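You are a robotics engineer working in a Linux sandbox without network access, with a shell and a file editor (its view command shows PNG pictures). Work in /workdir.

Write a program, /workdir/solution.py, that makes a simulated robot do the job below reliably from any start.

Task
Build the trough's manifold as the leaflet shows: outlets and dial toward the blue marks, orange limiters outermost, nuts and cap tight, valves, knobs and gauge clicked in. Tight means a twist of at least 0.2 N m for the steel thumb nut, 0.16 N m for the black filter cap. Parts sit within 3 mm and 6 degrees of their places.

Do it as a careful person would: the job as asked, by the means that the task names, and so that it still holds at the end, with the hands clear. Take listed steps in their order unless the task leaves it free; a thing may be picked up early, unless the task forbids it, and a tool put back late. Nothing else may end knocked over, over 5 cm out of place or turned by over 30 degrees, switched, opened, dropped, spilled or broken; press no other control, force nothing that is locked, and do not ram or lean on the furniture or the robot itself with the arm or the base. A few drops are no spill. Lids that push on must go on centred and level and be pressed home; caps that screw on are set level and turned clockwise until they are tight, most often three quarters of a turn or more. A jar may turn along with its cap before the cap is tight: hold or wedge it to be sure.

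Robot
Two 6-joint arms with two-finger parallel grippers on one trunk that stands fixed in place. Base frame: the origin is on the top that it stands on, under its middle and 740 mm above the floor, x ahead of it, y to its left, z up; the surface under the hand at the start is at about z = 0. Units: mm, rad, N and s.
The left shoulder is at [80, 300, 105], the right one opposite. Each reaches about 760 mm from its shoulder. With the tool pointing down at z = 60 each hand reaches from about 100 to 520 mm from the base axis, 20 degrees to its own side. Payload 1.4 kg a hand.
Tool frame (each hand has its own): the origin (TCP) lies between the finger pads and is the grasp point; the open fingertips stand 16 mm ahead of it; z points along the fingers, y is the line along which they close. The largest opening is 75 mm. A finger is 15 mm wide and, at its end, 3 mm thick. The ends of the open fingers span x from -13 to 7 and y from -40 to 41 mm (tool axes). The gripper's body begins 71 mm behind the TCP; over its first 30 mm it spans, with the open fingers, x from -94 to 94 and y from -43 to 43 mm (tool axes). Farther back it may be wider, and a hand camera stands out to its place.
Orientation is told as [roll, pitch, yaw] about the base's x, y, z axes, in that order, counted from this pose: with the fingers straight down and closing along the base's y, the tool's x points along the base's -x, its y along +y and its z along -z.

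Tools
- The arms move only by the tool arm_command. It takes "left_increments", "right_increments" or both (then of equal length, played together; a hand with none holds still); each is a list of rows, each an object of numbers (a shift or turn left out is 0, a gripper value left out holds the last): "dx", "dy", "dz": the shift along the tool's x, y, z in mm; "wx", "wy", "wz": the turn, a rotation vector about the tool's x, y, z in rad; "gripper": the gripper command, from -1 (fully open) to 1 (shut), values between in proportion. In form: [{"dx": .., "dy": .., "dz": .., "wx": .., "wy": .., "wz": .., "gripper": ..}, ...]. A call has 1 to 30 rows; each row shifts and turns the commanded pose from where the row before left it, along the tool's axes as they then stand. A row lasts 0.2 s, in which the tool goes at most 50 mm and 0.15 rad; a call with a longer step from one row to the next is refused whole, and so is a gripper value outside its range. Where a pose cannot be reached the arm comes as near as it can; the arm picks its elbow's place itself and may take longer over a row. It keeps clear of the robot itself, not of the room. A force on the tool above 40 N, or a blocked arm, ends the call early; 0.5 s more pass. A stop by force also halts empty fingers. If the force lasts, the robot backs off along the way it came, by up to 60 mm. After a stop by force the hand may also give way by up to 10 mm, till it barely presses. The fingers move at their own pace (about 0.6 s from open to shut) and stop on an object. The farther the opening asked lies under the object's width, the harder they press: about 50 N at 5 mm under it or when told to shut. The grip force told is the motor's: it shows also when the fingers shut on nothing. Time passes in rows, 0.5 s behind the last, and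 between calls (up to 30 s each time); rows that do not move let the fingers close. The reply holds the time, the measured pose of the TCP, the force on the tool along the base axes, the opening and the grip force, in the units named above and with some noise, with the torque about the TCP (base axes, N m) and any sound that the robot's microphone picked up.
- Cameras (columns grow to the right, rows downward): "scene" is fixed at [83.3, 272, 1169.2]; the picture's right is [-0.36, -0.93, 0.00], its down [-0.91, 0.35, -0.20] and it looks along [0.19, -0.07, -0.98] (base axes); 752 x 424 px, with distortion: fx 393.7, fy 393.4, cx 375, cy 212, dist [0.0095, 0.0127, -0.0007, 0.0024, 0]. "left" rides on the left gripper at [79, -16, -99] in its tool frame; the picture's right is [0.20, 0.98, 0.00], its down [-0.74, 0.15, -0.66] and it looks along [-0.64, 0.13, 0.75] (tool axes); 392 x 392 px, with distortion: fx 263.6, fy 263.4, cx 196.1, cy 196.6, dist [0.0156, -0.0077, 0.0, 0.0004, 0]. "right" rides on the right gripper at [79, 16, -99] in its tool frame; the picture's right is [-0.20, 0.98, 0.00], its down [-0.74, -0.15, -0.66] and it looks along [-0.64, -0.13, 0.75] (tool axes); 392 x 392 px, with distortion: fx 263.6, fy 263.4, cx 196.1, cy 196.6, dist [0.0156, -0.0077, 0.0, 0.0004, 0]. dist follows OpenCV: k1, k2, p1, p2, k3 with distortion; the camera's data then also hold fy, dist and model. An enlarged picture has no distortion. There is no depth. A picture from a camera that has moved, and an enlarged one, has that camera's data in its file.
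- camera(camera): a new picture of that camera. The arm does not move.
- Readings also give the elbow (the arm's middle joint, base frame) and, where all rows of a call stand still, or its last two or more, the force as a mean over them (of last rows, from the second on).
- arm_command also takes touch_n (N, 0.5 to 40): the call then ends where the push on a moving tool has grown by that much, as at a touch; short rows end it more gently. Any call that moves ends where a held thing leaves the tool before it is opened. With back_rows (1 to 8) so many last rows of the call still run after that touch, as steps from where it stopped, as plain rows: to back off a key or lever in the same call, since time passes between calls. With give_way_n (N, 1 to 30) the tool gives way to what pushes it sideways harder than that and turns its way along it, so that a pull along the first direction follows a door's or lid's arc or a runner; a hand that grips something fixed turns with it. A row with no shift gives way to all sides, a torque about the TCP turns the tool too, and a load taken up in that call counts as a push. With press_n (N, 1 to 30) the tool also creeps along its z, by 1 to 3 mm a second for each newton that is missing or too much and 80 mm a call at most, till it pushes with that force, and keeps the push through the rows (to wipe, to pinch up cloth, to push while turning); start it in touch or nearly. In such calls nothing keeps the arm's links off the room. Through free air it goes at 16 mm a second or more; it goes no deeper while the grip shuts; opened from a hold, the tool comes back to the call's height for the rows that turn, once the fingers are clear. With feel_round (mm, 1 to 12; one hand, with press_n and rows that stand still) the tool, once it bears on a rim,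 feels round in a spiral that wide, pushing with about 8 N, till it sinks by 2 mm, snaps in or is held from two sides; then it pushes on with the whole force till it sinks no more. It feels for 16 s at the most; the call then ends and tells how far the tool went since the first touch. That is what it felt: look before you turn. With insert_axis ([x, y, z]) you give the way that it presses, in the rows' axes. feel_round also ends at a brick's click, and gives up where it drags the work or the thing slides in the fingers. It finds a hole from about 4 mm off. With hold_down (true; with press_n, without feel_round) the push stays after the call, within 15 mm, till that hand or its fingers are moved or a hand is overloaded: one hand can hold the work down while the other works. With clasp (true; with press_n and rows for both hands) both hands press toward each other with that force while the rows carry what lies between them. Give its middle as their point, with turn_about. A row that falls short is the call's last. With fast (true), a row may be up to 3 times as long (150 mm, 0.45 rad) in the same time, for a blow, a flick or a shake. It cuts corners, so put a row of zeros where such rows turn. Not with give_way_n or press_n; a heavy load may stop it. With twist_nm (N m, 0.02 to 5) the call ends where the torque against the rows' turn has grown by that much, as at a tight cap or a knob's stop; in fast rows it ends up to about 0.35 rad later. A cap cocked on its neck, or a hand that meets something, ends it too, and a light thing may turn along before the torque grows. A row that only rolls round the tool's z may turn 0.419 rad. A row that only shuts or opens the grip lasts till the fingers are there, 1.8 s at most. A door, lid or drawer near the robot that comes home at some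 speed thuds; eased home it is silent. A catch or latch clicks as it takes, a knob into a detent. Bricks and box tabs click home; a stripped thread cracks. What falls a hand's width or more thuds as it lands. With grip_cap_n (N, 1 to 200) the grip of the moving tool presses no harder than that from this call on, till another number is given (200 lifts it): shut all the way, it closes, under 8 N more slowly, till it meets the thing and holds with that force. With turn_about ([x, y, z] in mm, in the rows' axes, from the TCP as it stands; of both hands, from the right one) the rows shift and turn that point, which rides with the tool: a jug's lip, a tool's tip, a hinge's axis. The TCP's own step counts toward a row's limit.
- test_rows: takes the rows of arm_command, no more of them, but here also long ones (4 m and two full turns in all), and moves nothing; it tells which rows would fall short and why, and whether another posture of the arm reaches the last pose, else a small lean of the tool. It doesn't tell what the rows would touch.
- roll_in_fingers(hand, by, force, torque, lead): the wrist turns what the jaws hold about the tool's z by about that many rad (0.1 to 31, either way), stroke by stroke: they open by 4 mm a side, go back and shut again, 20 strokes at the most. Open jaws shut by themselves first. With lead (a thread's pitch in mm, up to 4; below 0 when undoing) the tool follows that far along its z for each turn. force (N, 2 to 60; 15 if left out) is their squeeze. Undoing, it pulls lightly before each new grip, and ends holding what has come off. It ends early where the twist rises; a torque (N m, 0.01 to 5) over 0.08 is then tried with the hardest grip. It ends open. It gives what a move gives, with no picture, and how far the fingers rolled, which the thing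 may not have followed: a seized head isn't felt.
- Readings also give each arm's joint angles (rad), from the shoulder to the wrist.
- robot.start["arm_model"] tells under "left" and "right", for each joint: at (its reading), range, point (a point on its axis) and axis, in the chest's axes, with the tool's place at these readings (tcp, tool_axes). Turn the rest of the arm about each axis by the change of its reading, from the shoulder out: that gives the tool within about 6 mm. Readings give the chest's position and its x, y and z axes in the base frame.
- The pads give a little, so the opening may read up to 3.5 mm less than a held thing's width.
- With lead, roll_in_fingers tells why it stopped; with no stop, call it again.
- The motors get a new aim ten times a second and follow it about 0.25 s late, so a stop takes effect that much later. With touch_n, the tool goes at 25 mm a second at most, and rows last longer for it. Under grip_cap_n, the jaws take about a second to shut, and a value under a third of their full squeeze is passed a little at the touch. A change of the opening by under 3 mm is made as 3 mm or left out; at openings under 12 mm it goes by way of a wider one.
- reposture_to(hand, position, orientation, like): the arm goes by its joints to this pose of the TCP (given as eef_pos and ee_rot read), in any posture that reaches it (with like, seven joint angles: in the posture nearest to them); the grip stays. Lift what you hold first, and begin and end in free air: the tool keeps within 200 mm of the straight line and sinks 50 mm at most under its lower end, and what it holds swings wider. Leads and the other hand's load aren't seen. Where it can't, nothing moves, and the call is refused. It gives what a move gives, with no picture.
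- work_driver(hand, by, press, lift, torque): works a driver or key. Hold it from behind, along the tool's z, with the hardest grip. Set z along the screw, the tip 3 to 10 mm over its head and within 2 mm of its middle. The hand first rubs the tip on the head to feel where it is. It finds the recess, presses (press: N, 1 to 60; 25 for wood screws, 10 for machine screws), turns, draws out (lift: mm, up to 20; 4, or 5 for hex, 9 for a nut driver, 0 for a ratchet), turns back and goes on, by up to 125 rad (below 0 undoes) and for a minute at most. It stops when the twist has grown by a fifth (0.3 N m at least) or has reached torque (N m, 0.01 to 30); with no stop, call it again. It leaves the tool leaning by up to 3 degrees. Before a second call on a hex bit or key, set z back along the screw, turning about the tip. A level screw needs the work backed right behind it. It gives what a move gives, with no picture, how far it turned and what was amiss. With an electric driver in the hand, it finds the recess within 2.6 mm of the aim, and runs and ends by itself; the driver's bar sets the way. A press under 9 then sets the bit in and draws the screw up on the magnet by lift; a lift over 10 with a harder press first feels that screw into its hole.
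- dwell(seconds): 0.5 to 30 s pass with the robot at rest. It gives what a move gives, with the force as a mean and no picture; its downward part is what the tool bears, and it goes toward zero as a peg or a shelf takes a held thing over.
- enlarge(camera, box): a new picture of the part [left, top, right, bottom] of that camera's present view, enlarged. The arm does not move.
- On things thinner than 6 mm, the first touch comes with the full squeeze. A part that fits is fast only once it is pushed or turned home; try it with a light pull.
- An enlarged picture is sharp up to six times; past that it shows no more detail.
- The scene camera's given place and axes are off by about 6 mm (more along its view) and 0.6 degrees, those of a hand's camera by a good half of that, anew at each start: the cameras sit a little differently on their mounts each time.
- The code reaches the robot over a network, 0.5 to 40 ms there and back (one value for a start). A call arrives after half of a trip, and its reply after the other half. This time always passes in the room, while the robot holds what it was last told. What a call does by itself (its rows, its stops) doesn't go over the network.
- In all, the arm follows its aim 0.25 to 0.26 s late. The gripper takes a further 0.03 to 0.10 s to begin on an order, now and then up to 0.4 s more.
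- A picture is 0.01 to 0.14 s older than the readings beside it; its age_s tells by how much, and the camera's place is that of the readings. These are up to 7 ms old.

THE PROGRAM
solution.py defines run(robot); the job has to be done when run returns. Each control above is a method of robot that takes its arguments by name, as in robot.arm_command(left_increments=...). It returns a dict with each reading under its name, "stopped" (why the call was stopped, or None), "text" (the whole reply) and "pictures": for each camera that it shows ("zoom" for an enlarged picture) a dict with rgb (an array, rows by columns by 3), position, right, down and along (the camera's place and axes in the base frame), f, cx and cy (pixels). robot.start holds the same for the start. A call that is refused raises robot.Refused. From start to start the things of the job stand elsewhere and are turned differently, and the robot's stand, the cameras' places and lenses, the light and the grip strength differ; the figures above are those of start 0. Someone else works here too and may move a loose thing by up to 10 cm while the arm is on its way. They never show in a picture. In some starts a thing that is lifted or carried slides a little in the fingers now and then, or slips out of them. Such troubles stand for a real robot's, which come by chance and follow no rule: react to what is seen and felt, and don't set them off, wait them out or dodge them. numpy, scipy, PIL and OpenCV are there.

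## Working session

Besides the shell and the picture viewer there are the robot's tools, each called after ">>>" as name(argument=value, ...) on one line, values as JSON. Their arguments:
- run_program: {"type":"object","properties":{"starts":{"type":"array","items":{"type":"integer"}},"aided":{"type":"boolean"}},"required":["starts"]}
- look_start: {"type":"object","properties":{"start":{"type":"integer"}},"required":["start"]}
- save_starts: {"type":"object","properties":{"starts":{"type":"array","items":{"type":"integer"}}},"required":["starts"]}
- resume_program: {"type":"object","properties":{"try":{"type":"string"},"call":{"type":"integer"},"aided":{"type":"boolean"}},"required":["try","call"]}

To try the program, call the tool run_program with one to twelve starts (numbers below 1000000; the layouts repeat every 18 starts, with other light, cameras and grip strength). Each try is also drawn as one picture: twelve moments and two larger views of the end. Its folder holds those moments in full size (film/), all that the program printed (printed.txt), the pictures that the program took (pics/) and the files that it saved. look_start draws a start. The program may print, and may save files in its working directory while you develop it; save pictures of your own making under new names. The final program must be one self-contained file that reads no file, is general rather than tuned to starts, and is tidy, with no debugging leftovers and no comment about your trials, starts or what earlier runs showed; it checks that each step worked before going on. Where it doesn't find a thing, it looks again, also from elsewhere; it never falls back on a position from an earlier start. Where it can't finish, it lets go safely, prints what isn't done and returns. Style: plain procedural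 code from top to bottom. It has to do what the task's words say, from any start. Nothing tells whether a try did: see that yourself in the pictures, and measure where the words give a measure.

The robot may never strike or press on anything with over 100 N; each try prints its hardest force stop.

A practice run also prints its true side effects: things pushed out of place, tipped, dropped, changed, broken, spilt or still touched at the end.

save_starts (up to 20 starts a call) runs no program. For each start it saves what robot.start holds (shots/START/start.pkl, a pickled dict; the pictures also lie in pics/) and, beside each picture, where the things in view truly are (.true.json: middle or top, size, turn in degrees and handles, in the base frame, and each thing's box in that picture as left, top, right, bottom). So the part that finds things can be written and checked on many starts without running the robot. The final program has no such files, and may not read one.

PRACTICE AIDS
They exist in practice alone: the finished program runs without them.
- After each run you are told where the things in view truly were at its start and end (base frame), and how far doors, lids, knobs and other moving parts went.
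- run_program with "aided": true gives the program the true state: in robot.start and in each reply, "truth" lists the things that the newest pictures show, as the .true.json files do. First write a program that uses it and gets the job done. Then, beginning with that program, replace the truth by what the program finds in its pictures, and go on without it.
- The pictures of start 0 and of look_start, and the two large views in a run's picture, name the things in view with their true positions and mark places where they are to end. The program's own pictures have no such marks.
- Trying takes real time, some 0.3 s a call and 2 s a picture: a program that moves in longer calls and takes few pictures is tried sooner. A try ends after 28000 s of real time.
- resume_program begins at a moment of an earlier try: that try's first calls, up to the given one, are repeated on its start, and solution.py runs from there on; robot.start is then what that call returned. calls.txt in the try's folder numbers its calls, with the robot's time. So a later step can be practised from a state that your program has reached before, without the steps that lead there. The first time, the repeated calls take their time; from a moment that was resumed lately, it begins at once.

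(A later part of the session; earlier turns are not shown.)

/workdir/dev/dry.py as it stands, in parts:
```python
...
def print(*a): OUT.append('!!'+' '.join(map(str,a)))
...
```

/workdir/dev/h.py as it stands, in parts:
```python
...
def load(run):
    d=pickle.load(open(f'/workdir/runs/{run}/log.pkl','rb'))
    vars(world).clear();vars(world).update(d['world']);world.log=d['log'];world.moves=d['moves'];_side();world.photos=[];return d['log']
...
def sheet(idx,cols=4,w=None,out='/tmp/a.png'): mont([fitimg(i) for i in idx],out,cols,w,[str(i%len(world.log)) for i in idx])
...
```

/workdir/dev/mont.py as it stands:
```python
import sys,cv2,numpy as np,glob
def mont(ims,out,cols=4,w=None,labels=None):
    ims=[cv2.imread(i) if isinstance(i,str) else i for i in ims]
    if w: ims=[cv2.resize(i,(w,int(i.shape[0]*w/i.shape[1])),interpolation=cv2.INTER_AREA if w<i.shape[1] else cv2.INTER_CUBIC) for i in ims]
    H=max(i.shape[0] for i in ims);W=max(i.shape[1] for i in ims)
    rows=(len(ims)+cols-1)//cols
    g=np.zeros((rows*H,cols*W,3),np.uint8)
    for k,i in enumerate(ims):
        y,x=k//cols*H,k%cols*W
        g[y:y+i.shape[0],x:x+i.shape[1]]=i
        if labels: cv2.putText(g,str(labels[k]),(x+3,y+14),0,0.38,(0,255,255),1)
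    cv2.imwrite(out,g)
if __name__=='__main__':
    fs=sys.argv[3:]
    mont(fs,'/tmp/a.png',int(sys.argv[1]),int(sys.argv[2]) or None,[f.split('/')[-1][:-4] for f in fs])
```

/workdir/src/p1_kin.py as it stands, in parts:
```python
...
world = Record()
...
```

>>> run_program(starts=[27,33,21,31,68,26,71,59,37,42,61,47])

```text
start 27: the program ran to its end; ended at 3560 s after 2112 calls; force stops 0; side effects: none; picture: runs/037_start27/film.png
truly, at the start (base frame, mm): brass manifold pipe middle [474.0, 138.0, 27.0], turned -88.0 degrees; orange flow limiter middle [221.0, 85.0, 9.0], turned 68.0 degrees; green flow limiter middle [91.0, -182.0, 9.0], turned -36.0 degrees; green flow limiter middle [268.0, -274.0, 9.0], turned 75.0 degrees; steel thumb nut middle [441.0, 505.0, 12.0], turned -6.0 degrees; steel thumb nut middle [396.0, 446.0, 11.0], turned 161.0 degrees; black filter cap middle [370.0, 541.0, 14.0], turned 116.0 degrees; blue valve knob middle [545.0, -135.0, 8.0], turned 84.0 degrees; white valve head middle [607.0, -85.0, 12.0], turned 148.0 degrees; blue valve knob middle [159.0, 66.0, 8.0], turned 20.0 degrees; white valve head middle [354.0, -178.0, 12.0], turned 9.0 degrees; blue valve knob middle [552.0, -265.0, 8.0], turned 139.0 degrees; white valve head middle [268.0, -339.0, 12.0], turned -69.0 degrees; pressure gauge middle [437.0, 379.0, 11.0], turned -94.0 degrees; white dryer cover middle [415.0, -465.0, 56.0], turned -90.0 degrees; manifold board middle [327.0, 160.0, 18.0], turned -90.0 degrees
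truly, at the end (base frame, mm): brass manifold pipe middle [332.0, 159.0, 39.0], turned -90.0 degrees; steel thumb nut middle [334.0, 335.0, 33.0], turned 65.0 degrees; black filter cap middle [334.0, 277.0, 70.0], turned 100.0 degrees; blue valve knob middle [334.0, 175.0, 92.0], turned -4.0 degrees; air nozzle middle [255.0, -510.0, 21.0], turned -90.0 degrees; white dryer cover middle [415.0, -465.0, 56.0], turned -90.0 degrees; red fuse carrier middle [265.0, -625.0, 16.0], turned -90.0 degrees; manifold board middle [327.0, 160.0, 18.0], turned -90.0 degrees; teal button cap middle [385.0, -635.0, 10.0], turned -90.0 degrees
Setback: the gauge is not where it had been @2440
Setback: stopped in row 4 (left hand): the held thing left the tool; the commanded pose is now the measured one @2533
Setback: no gauge can be taken to its place @2783
Setback: no gauge can be taken to its place @3031
Setback: no gauge can be taken to its place @3295
Setback: no gauge can be taken to its place @3551
NOT DONE 1 gauge @3551

start 33: the program ran to its end; ended at 2389 s after 1474 calls; force stops 2, the hardest at 40 N; side effects: none; picture: runs/037_start33/film.png
truly, at the start (base frame, mm): brass manifold pipe middle [462.0, 319.0, 27.0], turned -83.0 degrees; mesh filter middle [573.0, 640.0, 20.0], turned 85.0 degrees; orange flow limiter middle [242.0, 128.0, 9.0], turned -106.0 degrees; green flow limiter middle [300.0, 23.0, 9.0], turned -102.0 degrees; green flow limiter middle [206.0, -185.0, 9.0], turned -23.0 degrees; orange flow limiter middle [555.0, -57.0, 9.0], turned 160.0 degrees; steel thumb nut middle [301.0, 656.0, 11.0], turned -8.0 degrees; steel thumb nut middle [77.0, 488.0, 11.0], turned -104.0 degrees; black filter cap middle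 [272.0, 563.0, 14.0], turned 130.0 degrees; white valve head middle [371.0, -196.0, 12.0], turned -83.0 degrees; blue valve knob middle [172.0, 249.0, 8.0], turned 104.0 degrees; white valve head middle [196.0, -80.0, 12.0], turned -54.0 degrees; blue valve knob middle [125.0, 78.0, 8.0], turned -156.0 degrees; white valve head middle [343.0, -51.0, 12.0], turned -167.0 degrees; blue valve knob middle [573.0, -5.0, 8.0], turned -26.0 degrees; white valve head middle [317.0, -169.0, 12.0], turned -35.0 degrees
truly, at the end (base frame, mm): brass manifold pipe middle [333.0, 261.0, 39.0], turned -90.0 degrees; orange flow limiter middle [334.0, 139.0, 47.0], turned 5.0 degrees; steel thumb nut middle [336.0, 435.0, 33.0], turned 82.0 degrees; steel thumb nut middle [335.0, 85.0, 33.0], turned -80.0 degrees; black filter cap middle [335.0, 379.0, 70.0], turned 129.0 degrees; blue valve knob middle [335.0, 231.0, 92.0], turned 153.0 degrees; white valve head middle [335.0, 277.0, 76.0], turned -131.0 degrees; blue valve knob middle [335.0, 277.0, 92.0], turned -46.0 degrees; blue valve knob middle [335.0, 185.0, 92.0], turned 73.0 degrees; white valve head middle [335.0, 231.0, 76.0], turned -141.0 degrees; blue valve knob middle [335.0, 139.0, 92.0], turned 69.0 degrees; pressure gauge middle [335.0, 327.0, 88.0], turned -90.0 degrees; air nozzle middle [255.0, -410.0, 21.0], turned -90.0 degrees; red fuse carrier middle [265.0, -525.0, 16.0], turned -90.0 degrees; white dryer cover middle [415.0, -365.0, 56.0], turned -90.0 degrees; manifold board middle [328.0, 260.0, 18.0], turned -90.0 degrees
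Setback: the nut is not where it had been @614
Setback: something holds the right hand up @1466
Setback: something holds the right hand up @1486
Setback: the limiter is not where it had been @1500
BUILT @2383

start 21: the simulator could not run this start; take another

start 31: the program ran to its end; ended at 2490 s after 1515 calls; force stops 0; side effects: none; picture: runs/037_start31/film.png
truly, at the start (base frame, mm): brass manifold pipe middle [443.0, 297.0, 27.0], turned -93.0 degrees; mesh filter middle [518.0, 518.0, 20.0], turned -76.0 degrees; orange flow limiter middle [524.0, -16.0, 9.0], turned 67.0 degrees; green flow limiter middle [495.0, -105.0, 9.0], turned 8.0 degrees; green flow limiter middle [326.0, -44.0, 9.0], turned 57.0 degrees; orange flow limiter middle [208.0, 31.0, 9.0], turned 29.0 degrees; steel thumb nut middle [317.0, 708.0, 11.0], turned -96.0 degrees; steel thumb nut middle [199.0, 327.0, 11.0], turned 154.0 degrees; black filter cap middle [257.0, 573.0, 14.0], turned 28.0 degrees; white valve head middle [482.0, 35.0, 12.0], turned -47.0 degrees; blue valve knob middle [159.0, -198.0, 8.0], turned 62.0 degrees; white valve head middle [195.0, 184.0, 12.0], turned 97.0 degrees; blue valve knob middle [573.0, -123.0, 8.0], turned 103.0 degrees; white valve head middle [132.0, -130.0, 12.0], turned 177.0 degrees; blue valve knob middle [57.0, 77.0, 8.0], turned -77.0 degrees; white valve head middle [554.0, -214.0, 12.0], turned -152.0 degrees
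truly, at the end (base frame, mm): brass manifold pipe middle [332.0, 261.0, 39.0], turned -90.0 degrees; steel thumb nut middle [334.0, 85.0, 33.0], turned -80.0 degrees; steel thumb nut middle [334.0, 435.0, 33.0], turned 112.0 degrees; black filter cap middle [334.0, 379.0, 70.0], turned 28.0 degrees; white valve head middle [334.0, 185.0, 76.0], turned -154.0 degrees; blue valve knob middle [334.0, 231.0, 92.0], turned 121.0 degrees; white valve head middle [334.0, 277.0, 76.0], turned 133.0 degrees; blue valve knob middle [334.0, 185.0, 92.0], turned -159.0 degrees; white valve head middle [334.0, 231.0, 76.0], turned -167.0 degrees; blue valve knob middle [334.0, 277.0, 92.0], turned 21.0 degrees; white valve head middle [333.0, 139.0, 76.0], turned -89.0 degrees; blue valve knob middle [333.0, 139.0, 92.0], turned -33.0 degrees; pressure gauge middle [334.0, 327.0, 88.0], turned -90.0 degrees; air nozzle middle [255.0, -410.0, 21.0], turned -90.0 degrees; red fuse carrier middle [265.0, -525.0, 16.0], turned -90.0 degrees; white dryer cover middle [415.0, -365.0, 56.0], turned -90.0 degrees
BUILT @2485

start 68: the program ran to its end; ended at 2489 s after 1616 calls; force stops 0; side effects: none; picture: runs/037_start68/film.png
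truly, at the start (base frame, mm): brass manifold pipe middle [472.0, 404.0, 27.0], turned -84.0 degrees; mesh filter middle [120.0, 399.0, 20.0], turned 8.0 degrees; green flow limiter middle [202.0, -9.0, 9.0], turned -94.0 degrees; green flow limiter middle [641.0, 81.0, 9.0], turned -156.0 degrees; orange flow limiter middle [455.0, 143.0, 9.0], turned 22.0 degrees; steel thumb nut middle [316.0, 749.0, 11.0], turned 68.0 degrees; steel thumb nut middle [99.0, 593.0, 11.0], turned 148.0 degrees; black filter cap middle [221.0, 708.0, 14.0], turned 64.0 degrees; white valve head middle [167.0, 85.0, 12.0], turned -115.0 degrees; blue valve knob middle [322.0, 111.0, 8.0], turned 1.0 degrees; white valve head middle [396.0, -110.0, 12.0], turned 125.0 degrees; blue valve knob middle [327.0, -48.0, 8.0], turned -139.0 degrees; white valve head middle [96.0, -62.0, 12.0], turned 175.0 degrees; blue valve knob middle [111.0, 129.0, 8.0], turned 90.0 degrees; white valve head middle [545.0, -88.0, 12.0], turned 68.0 degrees; blue valve knob middle [149.0, 14.0, 8.0], turned -88.0 degrees
truly, at the end (base frame, mm): brass manifold pipe middle [332.0, 361.0, 39.0], turned -90.0 degrees; steel thumb nut middle [333.0, 186.0, 33.0], turned 177.0 degrees; steel thumb nut middle [336.0, 536.0, 33.0], turned 113.0 degrees; black filter cap middle [334.0, 479.0, 70.0], turned 63.0 degrees; blue valve knob middle [333.0, 331.0, 92.0], turned 71.0 degrees; blue valve knob middle [333.0, 377.0, 92.0], turned -100.0 degrees; white valve head middle [333.0, 377.0, 76.0], turned -134.0 degrees; blue valve knob middle [332.0, 239.0, 92.0], turned -136.0 degrees; blue valve knob middle [332.0, 285.0, 92.0], turned 101.0 degrees; pressure gauge middle [334.0, 427.0, 88.0], turned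 -90.0 degrees; red fuse carrier middle [265.0, -425.0, 16.0], turned -90.0 degrees; air nozzle middle [255.0, -310.0, 21.0], turned -90.0 degrees; manifold board middle [327.0, 361.0, 18.0], turned -90.0 degrees; teal button cap middle [385.0, -435.0, 10.0], turned -90.0 degrees; white dryer cover middle [415.0, -265.0, 56.0], turned -90.0 degrees; dryer wall plate middle [357.0, -610.0, 41.0], turned -90.0 degrees
BUILT @2484

start 26: the program ran to its end; ended at 2395 s after 1479 calls; force stops 0; side effects: none; picture: runs/037_start26/film.png
truly, at the start (base frame, mm): brass manifold pipe middle [464.0, 183.0, 27.0], turned -96.0 degrees; mesh filter middle [487.0, 411.0, 20.0], turned -8.0 degrees; orange flow limiter middle [591.0, -204.0, 9.0], turned 85.0 degrees; green flow limiter middle [242.0, -281.0, 9.0], turned 80.0 degrees; green flow limiter middle [491.0, -97.0, 9.0], turned -77.0 degrees; orange flow limiter middle [484.0, -219.0, 9.0], turned 118.0 degrees; steel thumb nut middle [262.0, 434.0, 11.0], turned -35.0 degrees; steel thumb nut middle [405.0, 522.0, 11.0], turned -112.0 degrees; black filter cap middle [390.0, 617.0, 14.0], turned 147.0 degrees; white valve head middle [74.0, -102.0, 12.0], turned -139.0 degrees; white valve head middle [661.0, -171.0, 12.0], turned 21.0 degrees; blue valve knob middle [224.0, -15.0, 8.0], turned -90.0 degrees; white valve head middle [173.0, 155.0, 12.0], turned -126.0 degrees; blue valve knob middle [483.0, -46.0, 8.0], turned 157.0 degrees; white valve head middle [224.0, -84.0, 12.0], turned -47.0 degrees; blue valve knob middle [277.0, -193.0, 8.0], turned 174.0 degrees
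truly, at the end (base frame, mm): brass manifold pipe middle [334.0, 160.0, 39.0], turned -90.0 degrees; steel thumb nut middle [335.0, 336.0, 33.0], turned 69.0 degrees; black filter cap middle [335.0, 278.0, 70.0], turned -45.0 degrees; blue valve knob middle [335.0, 38.0, 92.0], turned -126.0 degrees; blue valve knob middle [335.0, 176.0, 92.0], turned -48.0 degrees; pressure gauge middle [335.0, 226.0, 88.0], turned -90.0 degrees; air nozzle middle [255.0, -510.0, 21.0], turned -90.0 degrees; white dryer cover middle [415.0, -465.0, 56.0], turned -90.0 degrees; red fuse carrier middle [265.0, -625.0, 16.0], turned -90.0 degrees; manifold board middle [328.0, 161.0, 18.0], turned -90.0 degrees; teal button cap middle [385.0, -635.0, 10.0], turned -90.0 degrees
Setback: the cap is not where it had been @1116
BUILT @2389

start 71: the program ran to its end; ended at 3425 s after 2074 calls; force stops 0; side effects: none; picture: runs/037_start71/film.png
truly, at the start (base frame, mm): brass manifold pipe middle [481.0, -16.0, 27.0], turned -91.0 degrees; mesh filter middle [337.0, 307.0, 20.0], turned -67.0 degrees; green flow limiter middle [410.0, -187.0, 9.0], turned -164.0 degrees; green flow limiter middle [559.0, -268.0, 9.0], turned -54.0 degrees; orange flow limiter middle [546.0, -386.0, 9.0], turned 75.0 degrees; steel thumb nut middle [443.0, 219.0, 11.0], turned 157.0 degrees; steel thumb nut middle [288.0, 299.0, 11.0], turned -98.0 degrees; black filter cap middle [190.0, 170.0, 14.0], turned 4.0 degrees; blue valve knob middle [518.0, -497.0, 8.0], turned -63.0 degrees; white valve head middle [624.0, -349.0, 12.0], turned -168.0 degrees; blue valve knob middle [154.0, -455.0, 8.0], turned -81.0 degrees; white valve head middle [478.0, -346.0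, 12.0], turned -103.0 degrees; blue valve knob middle [296.0, -310.0, 8.0], turned -40.0 degrees; white valve head middle [623.0, -424.0, 12.0], turned 159.0 degrees; blue valve knob middle [465.0, -249.0, 8.0], turned 155.0 degrees; pressure gauge middle [423.0, 342.0, 11.0], turned -123.0 degrees
truly, at the end (base frame, mm): brass manifold pipe middle [331.0, -42.0, 39.0], turned -90.0 degrees; steel thumb nut middle [334.0, -217.0, 33.0], turned -123.0 degrees; steel thumb nut middle [330.0, 133.0, 33.0], turned 33.0 degrees; black filter cap middle [332.0, 76.0, 70.0], turned 75.0 degrees; white valve head middle [333.0, -72.0, 76.0], turned 162.0 degrees; blue valve knob middle [333.0, -164.0, 92.0], turned 117.0 degrees; white valve head middle [333.0, -164.0, 76.0], turned 163.0 degrees; blue valve knob middle [333.0, -118.0, 92.0], turned -100.0 degrees; white valve head middle [332.0, -26.0, 76.0], turned -178.0 degrees; blue valve knob middle [333.0, -72.0, 92.0], turned -108.0 degrees; white valve head middle [333.0, -118.0, 76.0], turned -138.0 degrees; blue valve knob middle [332.0, -26.0, 92.0], turned -165.0 degrees; pressure gauge middle [332.0, 24.0, 88.0], turned -89.0 degrees; air nozzle middle [255.0, -710.0, 21.0], turned -90.0 degrees; white dryer cover middle [415.0, -665.0, 56.0], turned -90.0 degrees
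Setback: a pose is out of reach @789
Setback: a pose is out of reach @879
Setback: stopped in row 6 (left hand): the held thing left the tool; the commanded pose is now the measured one @977
Setback: the limiter does not go in @1876
Setback: the limiter does not go in @2195
Setback: the limiter does not sit in its place @2283
BUILT @3419

start 59: the program ran to its end; ended at 2327 s after 1464 calls; force stops 0; side effects: none; picture: runs/037_start59/film.png
truly, at the start (base frame, mm): brass manifold pipe middle [460.0, 314.0, 27.0], turned 83.0 degrees; mesh filter middle [480.0, 620.0, 20.0], turned 171.0 degrees; orange flow limiter middle [598.0, -35.0, 9.0], turned -139.0 degrees; green flow limiter middle [108.0, -60.0, 9.0], turned -30.0 degrees; green flow limiter middle [593.0, -97.0, 9.0], turned -48.0 degrees; orange flow limiter middle [474.0, -198.0, 9.0], turned -108.0 degrees; steel thumb nut middle [232.0, 472.0, 11.0], turned 146.0 degrees; steel thumb nut middle [344.0, 729.0, 11.0], turned 62.0 degrees; black filter cap middle [309.0, 584.0, 14.0], turned -6.0 degrees; white valve head middle [148.0, 117.0, 12.0], turned -66.0 degrees; blue valve knob middle [266.0, -139.0, 8.0], turned 139.0 degrees; white valve head middle [230.0, -29.0, 12.0], turned 180.0 degrees; blue valve knob middle [75.0, 119.0, 8.0], turned -161.0 degrees; white valve head middle [379.0, -171.0, 15.0], turned -168.0 degrees; blue valve knob middle [468.0, 42.0, 8.0], turned 26.0 degrees; white valve head middle [481.0, -70.0, 12.0], turned -115.0 degrees
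truly, at the end (base frame, mm): brass manifold pipe middle [333.0, 259.0, 39.0], turned -90.0 degrees; orange flow limiter middle [335.0, 136.0, 47.0], turned -18.0 degrees; steel thumb nut middle [335.0, 84.0, 33.0], turned 172.0 degrees; steel thumb nut middle [335.0, 434.0, 33.0], turned 85.0 degrees; black filter cap middle [334.0, 377.0, 70.0], turned -7.0 degrees; white valve head middle [334.0, 137.0, 76.0], turned -129.0 degrees; blue valve knob middle [334.0, 183.0, 92.0], turned 169.0 degrees; blue valve knob middle [334.0, 137.0, 92.0], turned -30.0 degrees; white valve head middle [334.0, 229.0, 76.0], turned -178.0 degrees; blue valve knob middle [334.0, 229.0, 92.0], turned 26.0 degrees; white valve head middle [334.0, 183.0, 76.0], turned -148.0 degrees; blue valve knob middle [334.0, 275.0, 92.0], turned -177.0 degrees; pressure gauge middle [334.0, 325.0, 88.0], turned -89.0 degrees; air nozzle middle [255.0, -410.0, 21.0], turned -90.0 degrees; red fuse carrier middle [265.0, -525.0, 16.0], turned -90.0 degrees; white dryer cover middle [415.0, -365.0, 56.0], turned -90.0 degrees
BUILT @2322

start 37: the simulator could not run this start; take another

start 42: the program ran to its end; ended at 2460 s after 1504 calls; force stops 0; side effects: none; picture: runs/037_start42/film.png
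truly, at the start (base frame, mm): brass manifold pipe middle [480.0, 67.0, 27.0], turned -91.0 degrees; mesh filter middle [503.0, 302.0, 20.0], turned -4.0 degrees; green flow limiter middle [503.0, -393.0, 9.0], turned -151.0 degrees; green flow limiter middle [549.0, -246.0, 9.0], turned -33.0 degrees; orange flow limiter middle [170.0, -317.0, 9.0], turned 97.0 degrees; steel thumb nut middle [242.0, 439.0, 11.0], turned -22.0 degrees; steel thumb nut middle [258.0, 324.0, 11.0], turned 119.0 degrees; black filter cap middle [142.0, 216.0, 14.0], turned 66.0 degrees; white valve head middle [495.0, -343.0, 12.0], turned -68.0 degrees; white valve head middle [220.0, -362.0, 12.0], turned -22.0 degrees; blue valve knob middle [237.0, -149.0, 8.0], turned 84.0 degrees; white valve head middle [239.0, -254.0, 12.0], turned 57.0 degrees; white valve head middle [482.0, -232.0, 12.0], turned 171.0 degrees; blue valve knob middle [303.0, -314.0, 8.0], turned -97.0 degrees; pressure gauge middle [327.0, 385.0, 11.0], turned -76.0 degrees; manifold leaflet middle [633.0, 161.0, 133.0], turned -90.0 degrees
truly, at the end (base frame, mm): brass manifold pipe middle [333.0, 60.0, 39.0], turned -90.0 degrees; steel thumb nut middle [334.0, 235.0, 33.0], turned 62.0 degrees; steel thumb nut middle [336.0, -115.0, 33.0], turned 132.0 degrees; black filter cap middle [335.0, 178.0, 70.0], turned 77.0 degrees; white valve head middle [335.0, 76.0, 76.0], turned 160.0 degrees; blue valve knob middle [335.0, -16.0, 92.0], turned -151.0 degrees; white valve head middle [335.0, -62.0, 76.0], turned -137.0 degrees; blue valve knob middle [335.0, 76.0, 92.0], turned 85.0 degrees; white valve head middle [335.0, 30.0, 76.0], turned 169.0 degrees; blue valve knob middle [335.0, 30.0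, 92.0], turned 62.0 degrees; white valve head middle [335.0, -16.0, 76.0], turned 166.0 degrees; blue valve knob middle [335.0, -62.0, 92.0], turned -167.0 degrees; pressure gauge middle [335.0, 126.0, 88.0], turned -91.0 degrees; air nozzle middle [255.0, -610.0, 21.0], turned -90.0 degrees; white dryer cover middle [415.0, -565.0, 56.0], turned -90.0 degrees; red fuse carrier middle [265.0, -725.0, 16.0], turned -90.0 degrees
BUILT @2454

start 61: the program ran to its end; ended at 2389 s after 1489 calls; force stops 0; side effects: none; picture: runs/037_start61/film.png
truly, at the start (base frame, mm): brass manifold pipe middle [435.0, 29.0, 27.0], turned -88.0 degrees; mesh filter middle [543.0, 263.0, 20.0], turned 164.0 degrees; orange flow limiter middle [59.0, -168.0, 9.0], turned -17.0 degrees; green flow limiter middle [290.0, -355.0, 9.0], turned -67.0 degrees; green flow limiter middle [121.0, -70.0, 9.0], turned -21.0 degrees; orange flow limiter middle [239.0, -233.0, 9.0], turned -78.0 degrees; steel thumb nut middle [423.0, 389.0, 11.0], turned -159.0 degrees; steel thumb nut middle [364.0, 124.0, 11.0], turned 18.0 degrees; blue valve knob middle [583.0, -253.0, 8.0], turned -168.0 degrees; white valve head middle [424.0, -199.0, 12.0], turned -14.0 degrees; blue valve knob middle [427.0, -380.0, 8.0], turned 130.0 degrees; white valve head middle [476.0, -269.0, 12.0], turned 71.0 degrees; white valve head middle [131.0, -197.0, 12.0], turned -39.0 degrees; blue valve knob middle [183.0, -7.0, 8.0], turned 17.0 degrees; pressure gauge middle [37.0, 106.0, 11.0], turned -87.0 degrees; manifold board middle [277.0, 10.0, 18.0], turned -90.0 degrees
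truly, at the end (base frame, mm): brass manifold pipe middle [285.0, 9.0, 39.0], turned -90.0 degrees; mesh filter middle [286.0, 128.0, 58.0], turned 103.0 degrees; steel thumb nut middle [286.0, -166.0, 33.0], turned 170.0 degrees; steel thumb nut middle [287.0, 184.0, 33.0], turned 50.0 degrees; black filter cap middle [287.0, 127.0, 70.0], turned 127.0 degrees; blue valve knob middle [286.0, -113.0, 92.0], turned -138.0 degrees; blue valve knob middle [286.0, -21.0, 92.0], turned 70.0 degrees; blue valve knob middle [286.0, -67.0, 92.0], turned -131.0 degrees; blue valve knob middle [287.0, 25.0, 92.0], turned -112.0 degrees; pressure gauge middle [287.0, 75.0, 88.0], turned -90.0 degrees; white dryer cover middle [365.0, -615.0, 56.0], turned -90.0 degrees; air nozzle middle [205.0, -660.0, 21.0], turned -90.0 degrees
Setback: the gauge's face was not seen @2338
BUILT @2383

start 47: the program ran to its end; ended at 2415 s after 1490 calls; force stops 0; side effects: none; picture: runs/037_start47/film.png
truly, at the start (base frame, mm): brass manifold pipe middle [453.0, -134.0, 27.0], turned -97.0 degrees; mesh filter middle [72.0, 30.0, 20.0], turned -13.0 degrees; orange flow limiter middle [235.0, -130.0, 9.0], turned -55.0 degrees; green flow limiter middle [551.0, -407.0, 9.0], turned -79.0 degrees; green flow limiter middle [202.0, -395.0, 9.0], turned 7.0 degrees; orange flow limiter middle [200.0, -430.0, 9.0], turned 60.0 degrees; steel thumb nut middle [540.0, 88.0, 11.0], turned -58.0 degrees; black filter cap middle [376.0, 244.0, 14.0], turned 130.0 degrees; white valve head middle [268.0, -383.0, 12.0], turned -150.0 degrees; blue valve knob middle [494.0, -369.0, 8.0], turned -163.0 degrees; white valve head middle [265.0, -450.0, 12.0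], turned 80.0 degrees; blue valve knob middle [238.0, -568.0, 8.0], turned -52.0 degrees; white valve head middle [154.0, -184.0, 12.0], turned 72.0 degrees; blue valve knob middle [324.0, -602.0, 8.0], turned 180.0 degrees; blue valve knob middle [526.0, -537.0, 8.0], turned 112.0 degrees; pressure gauge middle [478.0, 240.0, 11.0], turned 5.0 degrees
truly, at the end (base frame, mm): brass manifold pipe middle [332.0, -140.0, 39.0], turned -90.0 degrees; steel thumb nut middle [335.0, -315.0, 33.0], turned -126.0 degrees; steel thumb nut middle [335.0, 35.0, 33.0], turned 113.0 degrees; black filter cap middle [334.0, -22.0, 70.0], turned -171.0 degrees; white valve head middle [334.0, -216.0, 76.0], turned -130.0 degrees; blue valve knob middle [334.0, -124.0, 92.0], turned -153.0 degrees; white valve head middle [334.0, -124.0, 76.0], turned 160.0 degrees; blue valve knob middle [334.0, -216.0, 92.0], turned 19.0 degrees; white valve head middle [334.0, -262.0, 76.0], turned -153.0 degrees; blue valve knob middle [334.0, -170.0, 92.0], turned -131.0 degrees; white valve head middle [334.0, -170.0, 76.0], turned -102.0 degrees; blue valve knob middle [334.0, -262.0, 92.0], turned -38.0 degrees; pressure gauge middle [334.0, -74.0, 88.0], turned -90.0 degrees; manifold board middle [327.0, -140.0, 18.0], turned -90.0 degrees
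BUILT @2407
```

```bash
cd /workdir && python dev/tr.py 037_start27 17 | head -80
```

```text
== 17gauge 2431.1 gauge left 3.0 [469.1 377.8 11.8] 91 0 36 55 2431.1; ~ #411see gauge [16.3 -0.7 5.2] 0.28 0.0 31; !! Setback: the gauge is not where it had been @ 2440.8 pic 412; #432found gauge [459.1 286.5 11.7] 90 [(90, 15), (90, 14), (90, 15), (90, 15), (90, 15), (90, 15), (90, 15), (90, 16), (90, 15)]; gauge left 2.8 [459.1 286.5 11.7] 91 0 46 45 2512.5; ~ #434see gauge [-1.8 0. -1.3] 0.74 0.5 89; ~ down [-0.5 -0.4 -0.]; g38.8 halted stopped in row 4 (left hand): the held thing left the tool; the commanded pose is now the measured one [] [0.27, 0.11, 2.07, 0.5, 0.69, 0.99]; !! Setback: stopped in row 4 (left hand): the held thing left the tool; the commanded pose is now the measured one @ 2533.7 pic 435; #499!! Setback: no gauge can be taken to its place @ 2783.5 pic 502; #566!! Setback: no gauge can be taken to its place @ 3031.1 pic 567; #636!! Setback: no gauge can be taken to its place @ 3295.6 pic 639; #706!! Setback: no gauge can be taken to its place @ 3551.2 pic 710; !! NOT DONE 1 gauge @ 3551.2 pic 710;
```

View /workdir/runs/037_start27/film.png

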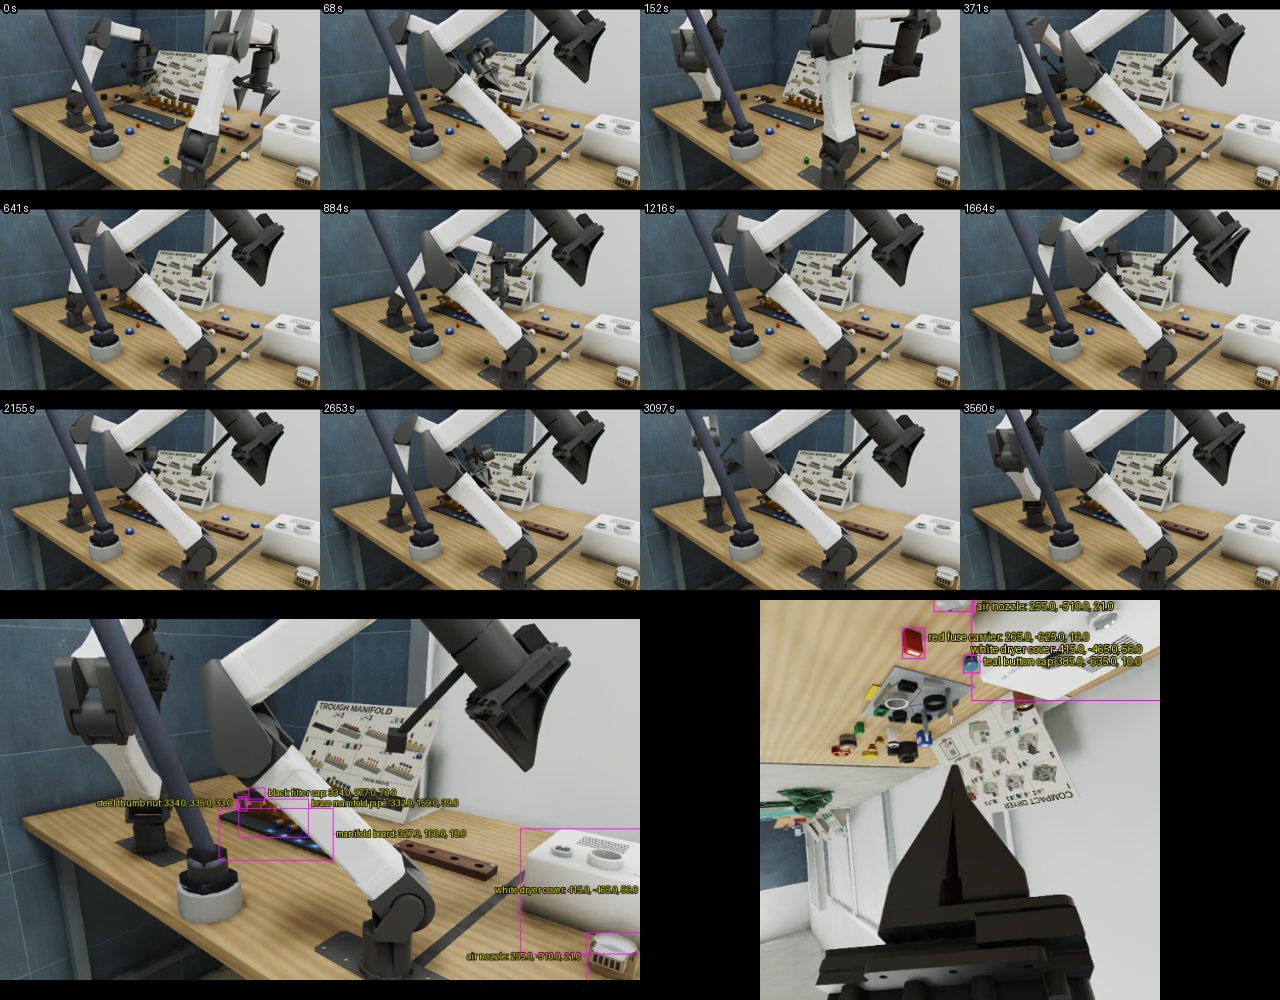

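```bash
cd /workdir && cat dev/h.py dev/tr.py dev/cks.py dev/why.py
```

```text
"""offline harness"""
import pickle,sys,glob,json,time
sys.path.insert(0,'/workdir/dev')
for _f in sorted(glob.glob('/workdir/src/p*.py')): exec(compile(open(_f).read(),_f,'exec'))
from mont import mont
trace=print
np.set_printoptions(precision=2,suppress=True,linewidth=220)
TRUTH=pickle.load(open('/workdir/dev/truth18.pkl','rb'))
def boot(s):
    d=pickle.load(open(f'/workdir/shots/{s%18}/start.pkl','rb'))
    set_up(Record(start=d,Refused=KeyError)); return world.arms
def armof(n): return world.arms[n=='right']
def overlay(view,items,scale=1):
    im=cv2.resize(view.rgb[:,:,::-1].copy(),None,fx=scale,fy=scale,interpolation=cv2.INTER_CUBIC)
    for item in items:
        pts,px,n=outline(view,*item)
        if len(px)==0: continue
        pl,cl=edges_near(view,px,n,2);met=((abs(pl)<1.4)&(cl>0)).any(1)
        for u,ok in zip(px,met):
            cv2.circle(im,tuple(np.rint(((u+.5)*scale-.5)*16).astype(int)),16,(0,255,0) if ok else (0,0,255),-1,cv2.LINE_AA,4)
    return im

PAL=dict(blue=(255,0,0),green=(0,255,0),orange=(0,80,255),brass=(0,220,255),white=(255,255,255),black=(160,0,160))
def classmap(view):
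    m=colours_of(view.arm,cv2.GaussianBlur(view.rgb,(0,0),0.8));im=np.zeros(view.rgb.shape,np.float32)+m['grey'][...,None]*110
    for k,c in PAL.items(): im=im*(1-m[k][...,None])+m[k][...,None]*c
    return im.astype(np.uint8)
def load(run):
    d=pickle.load(open(f'/workdir/runs/{run}/log.pkl','rb'))
    vars(world).clear();vars(world).update(d['world']);world.log=d['log'];world.moves=d['moves'];_side();world.photos=[];return d['log']
def loadck(name):
    vars(world).clear();vars(world).update(pickle.loads(pickle.load(open(f'/workdir/ck/{name}.pkl','rb'))[1]));world.photos=[];_side();world.robot=Record(Refused=KeyError)
def fitview(i,k=-1,scale=1):
    v=getview(i);f=world.log[i]['fits'][k];v.p,v.R,v.tool_p,v.tool_R=f['cam'];return v,f
def fitimg(i,k=-1):
    if 'fits' not in world.log[i]: return getview(i).rgb[:,:,::-1].copy()
    v,f=fitview(i,k);return overlay(v,[(f['form'],f['fit'].p,f['fit'].R,f['covers'])])
def sheet(idx,cols=4,w=None,out='/tmp/a.png'): mont([fitimg(i) for i in idx],out,cols,w,[str(i%len(world.log)) for i in idx])
def getview(i,keep=False):
    e=world.log[i];arm=armof(e['arm']);arm.width=e['width'];arm.wood=e['wood']
    if not keep and len(e['errors'])==23: set_errors(arm,e['errors'].copy())
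    v=view_of(arm,dict(e['pic'],rgb=cv2.imdecode(e['pic']['rgb'],1)));v.index=i;v.tag=e['tag'];v.range=e.get('range',220 if v.f>270 else 300);return v

KN={'mesh filter':'filter','flow limiter':'limiter','thumb nut':'nut','filter cap':'cap','valve head':'valve','valve knob':'knob','gauge':'gauge'}
def truth_of(s): return [(k,np.array(t['centre']),t) for t in TRUTH[s%18] for n,k in KN.items() if n in t['name']]

def _side():
    for arm in world.arms:
        vars(arm).setdefault("looks",[]); vars(arm).setdefault("came_from",arm.q); vars(arm).setdefault("refused",[]); arm.parked=PARKED*[arm.side,1,1,1,1,1]
    for arm in world.arms:
        if hasattr(arm,"told"): arm.told.side=arm.side
def upgrade():
    for arm in world.arms:
        if not hasattr(arm,'told'):
            arm.told=Record(base=arm.base.copy(),tilt=np.eye(3)); arm.first=solve(arm.told,arm.base+[338,-6*arm.side,119],DOWN)
            set_errors(arm,ERROR_MEAN); locate(arm)
def topmap(title='',marks=()):
    s=0.55; im=np.full((int(900*s),int(1700*s),3),255,np.uint8)
    P=lambda v:(int((950-v[1])*s),int((750-v[0])*s))
    for b in obstacles():
        c=(170,170,170) if b[5]<20 else (100,100,100)
        cv2.line(im,P(b[:2]),P(b[2:4]),c,max(int(2*b[4]*s),1)) 
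    g=GRID[::2,::2].reshape(-1,3); g=g[room_gaps(g+20*Z)<0]
    for v in g: cv2.circle(im,P(v),1,(200,200,255),-1)
    for p in world.parts:
        if p.p is not None and not p.placed and p.kind!='pipe':
            c=dict(PAL,grey=(0,0,0))[p.colour]; cv2.line(im,P(p.p),P(p.p+p.R[:,2]*SIZES[p.kind][0]),c,int(2*SIZES[p.kind][1]*s)); cv2.putText(im,p.kind[:3],P(p.p+[0,-20,0]),0,0.35,(0,0,200))
    for v in marks: cv2.circle(im,P(v),3,(0,0,255),-1)
    cv2.putText(im,title,(5,15),0,0.5,(0,0,0)); return im
"""compact trace: tr.py run [from-step [to-step]]"""
import sys,re
L=open(f'/workdir/runs/{sys.argv[1]}/trace.txt').read().split('\n')
a=int(sys.argv[2]) if len(sys.argv)>2 else 0;b=int(sys.argv[3]) if len(sys.argv)>3 else (a if len(sys.argv)>2 else 99)
step=-1;out=[]
for l in L:
    m=re.match(r'=== CHECKPOINT (\d+)(\w+) t (\S+)',l)
    if m: step=int(m[1])
    if not a<=step<=b: continue
    if m: out.append(f'\n== {m[1]}{m[2]} {m[3]}');continue
    idx=re.findall(r'#(\d+)',l);l=re.sub(r'#\d+','',l).strip();l=re.sub(r'\[ +','[',re.sub(r' +',' ',l)).replace(' ]',']')
    n=[float(x) for x in re.findall(r'-?\d+\.?\d*',l)];i='#'+idx[-1] if idx else ''
    w=l.split(' ')[0]
    if w=='settled': out.append('~')
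    elif w=='twist': out.append('' if min(n[:2])<12 else f'T{n[0]:.0f}/{n[1]:.0f}')
    elif w=='held': out.append('h' if max(map(abs,n[:3]))<1.2 and n[6]>.6 else f'{i}h{n[:3]}{max(map(abs,n[3:6])):.0f},{n[6]}'.replace(' ',''))
    elif w=='site': out.append('s' if max(map(abs,n[:3]))<1.5 and n[6]>.6 and n[7]>45 else f'{i}s{n[:3]}{n[6]},{n[7]:.0f}'.replace(' ',''))
    elif w=='gripped': out.append(f'g{n[0]}')
    elif l: out.append(i+l+';')
print(' '.join(o for o in out if o))
import pickle,glob,sys,os
for f in sorted(glob.glob('/workdir/ck/*.pkl')):
    n=os.path.basename(f)[:-4]
    if len(sys.argv)>1 and not any(n.startswith(a) for a in sys.argv[1:]): continue
    t=pickle.load(open(f,'rb'))[0][0];run='_'.join(n.split('_')[:2])
    c=[l.split() for l in open(f'/workdir/runs/{run}/calls.txt')]
    print(n,t,[l[0] for l in c if l[0].isdigit() and abs(float(l[1])-t)<0.11 and l[3]=='dwell'])
import sys; _a=sys.argv[1:]; sys.argv=sys.argv[:1]; __name__='x'; exec(open('/workdir/dev/dry.py').read())
def parts_of(arm,q,width,load=None,skip=()):
    middles, radii = arm_balls(arm, q, width, load)
    rg=(room_gaps(middles)-radii)[:-4]; bg=(block_gaps(middles, obstacles(skip)) - radii)[:-4]
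    return f'room {rg.min():.0f}@{rg.argmin()} blk {bg.min():.0f}@{bg.argmin()} {middles[bg.argmin()].round()} own {own_gap(arm,q,width):.0f} marg {joint_margin(arm,q):.2f}'
def why(part,n=6):
    _print(part.kind,part.p,part.R[:,2])
    for arm in world.arms:
        poses=same_poses(part); rows=[]
        for g in grips_for(part):
            for p,R in zip(poses.p,poses.R):
                q=solve(arm,*gripped((p,R),g))
                if joint_margin(arm,q)>0.0:
                    qs=np.linspace(q,over(arm,q,HOVER),3); c=clearance(arm,qs,g.width+16,skip=[part])
                    rows.append((c.min(),qs[c.argmin()],g,round(tilt_of(-R@g.R))))
        rows.sort(key=lambda r:-r[0]); _print(arm.name,len(rows))
        for c,q,g,t in rows[:n]: _print('  ',round(c,1),q,'w',g.width,'lean',t,parts_of(arm,q,g.width+16,skip=[part]))
if _a:
    prepare(_a[0]); v=np.array([float(_a[1]),float(_a[2]),0])
    why(min([p for p in world.parts if p.p is not None],key=lambda p:length(p.p-v)))
```

```bash
cd /workdir && export OMP_NUM_THREADS=1 OPENBLAS_NUM_THREADS=1 && cat > /tmp/v.py <<'E'
exec(open('/workdir/dev/h.py').read())
load('037_start27')
sheet([411,432,433,434,435,436,437,438,439,440,441,442,443,444,445,446],4,320)
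for m in world.moves:
    if 2522<m['t']<2545: print(m['t'],m['left_eef_pos'],m['left_grip_width'],m['left_grip_force'],m['left_contact_force'],m['stopped'])
E
python /tmp/v.py
```

```text
2522.9 [409.4, 344.9, 53.0] 56.4 0.1 [1.3, 0.9, 1.2] None
2524.1 [409.4, 344.9, 52.9] 56.4 0.1 [1.4, 0.2, -0.1] None
2526.1 [426.7, 323.2, 24.4] 56.4 0.0 [-1.8, -1.7, 1.0] None
2529.0 [426.8, 323.8, 24.8] 56.4 0.1 [0.2, 0.0, -0.4] None
2530.4 [425.7, 323.2, 18.0] 56.4 0.0 [-1.8, -1.0, -0.6] None
2532.0 [425.7, 322.4, 17.8] 38.8 49.8 [-2.7, -0.5, 0.5] None
2533.7 [428.7, 322.3, 63.2] 0.0 35.1 [-1.0, -0.7, -1.7] stopped in row 4 (left hand): the held thing left the tool; the commanded pose is now the measured one
2535.9 [428.6, 322.8, 62.9] 0.0 35.7 [-0.7, 0.4, -0.2] None
2538.8 [401.9, 291.1, 122.5] 0.0 35.1 [-4.3, 1.8, -1.4] None
2540.0 [402.3, 290.9, 122.6] 0.0 35.2 [-2.5, 1.1, -1.7] None
```

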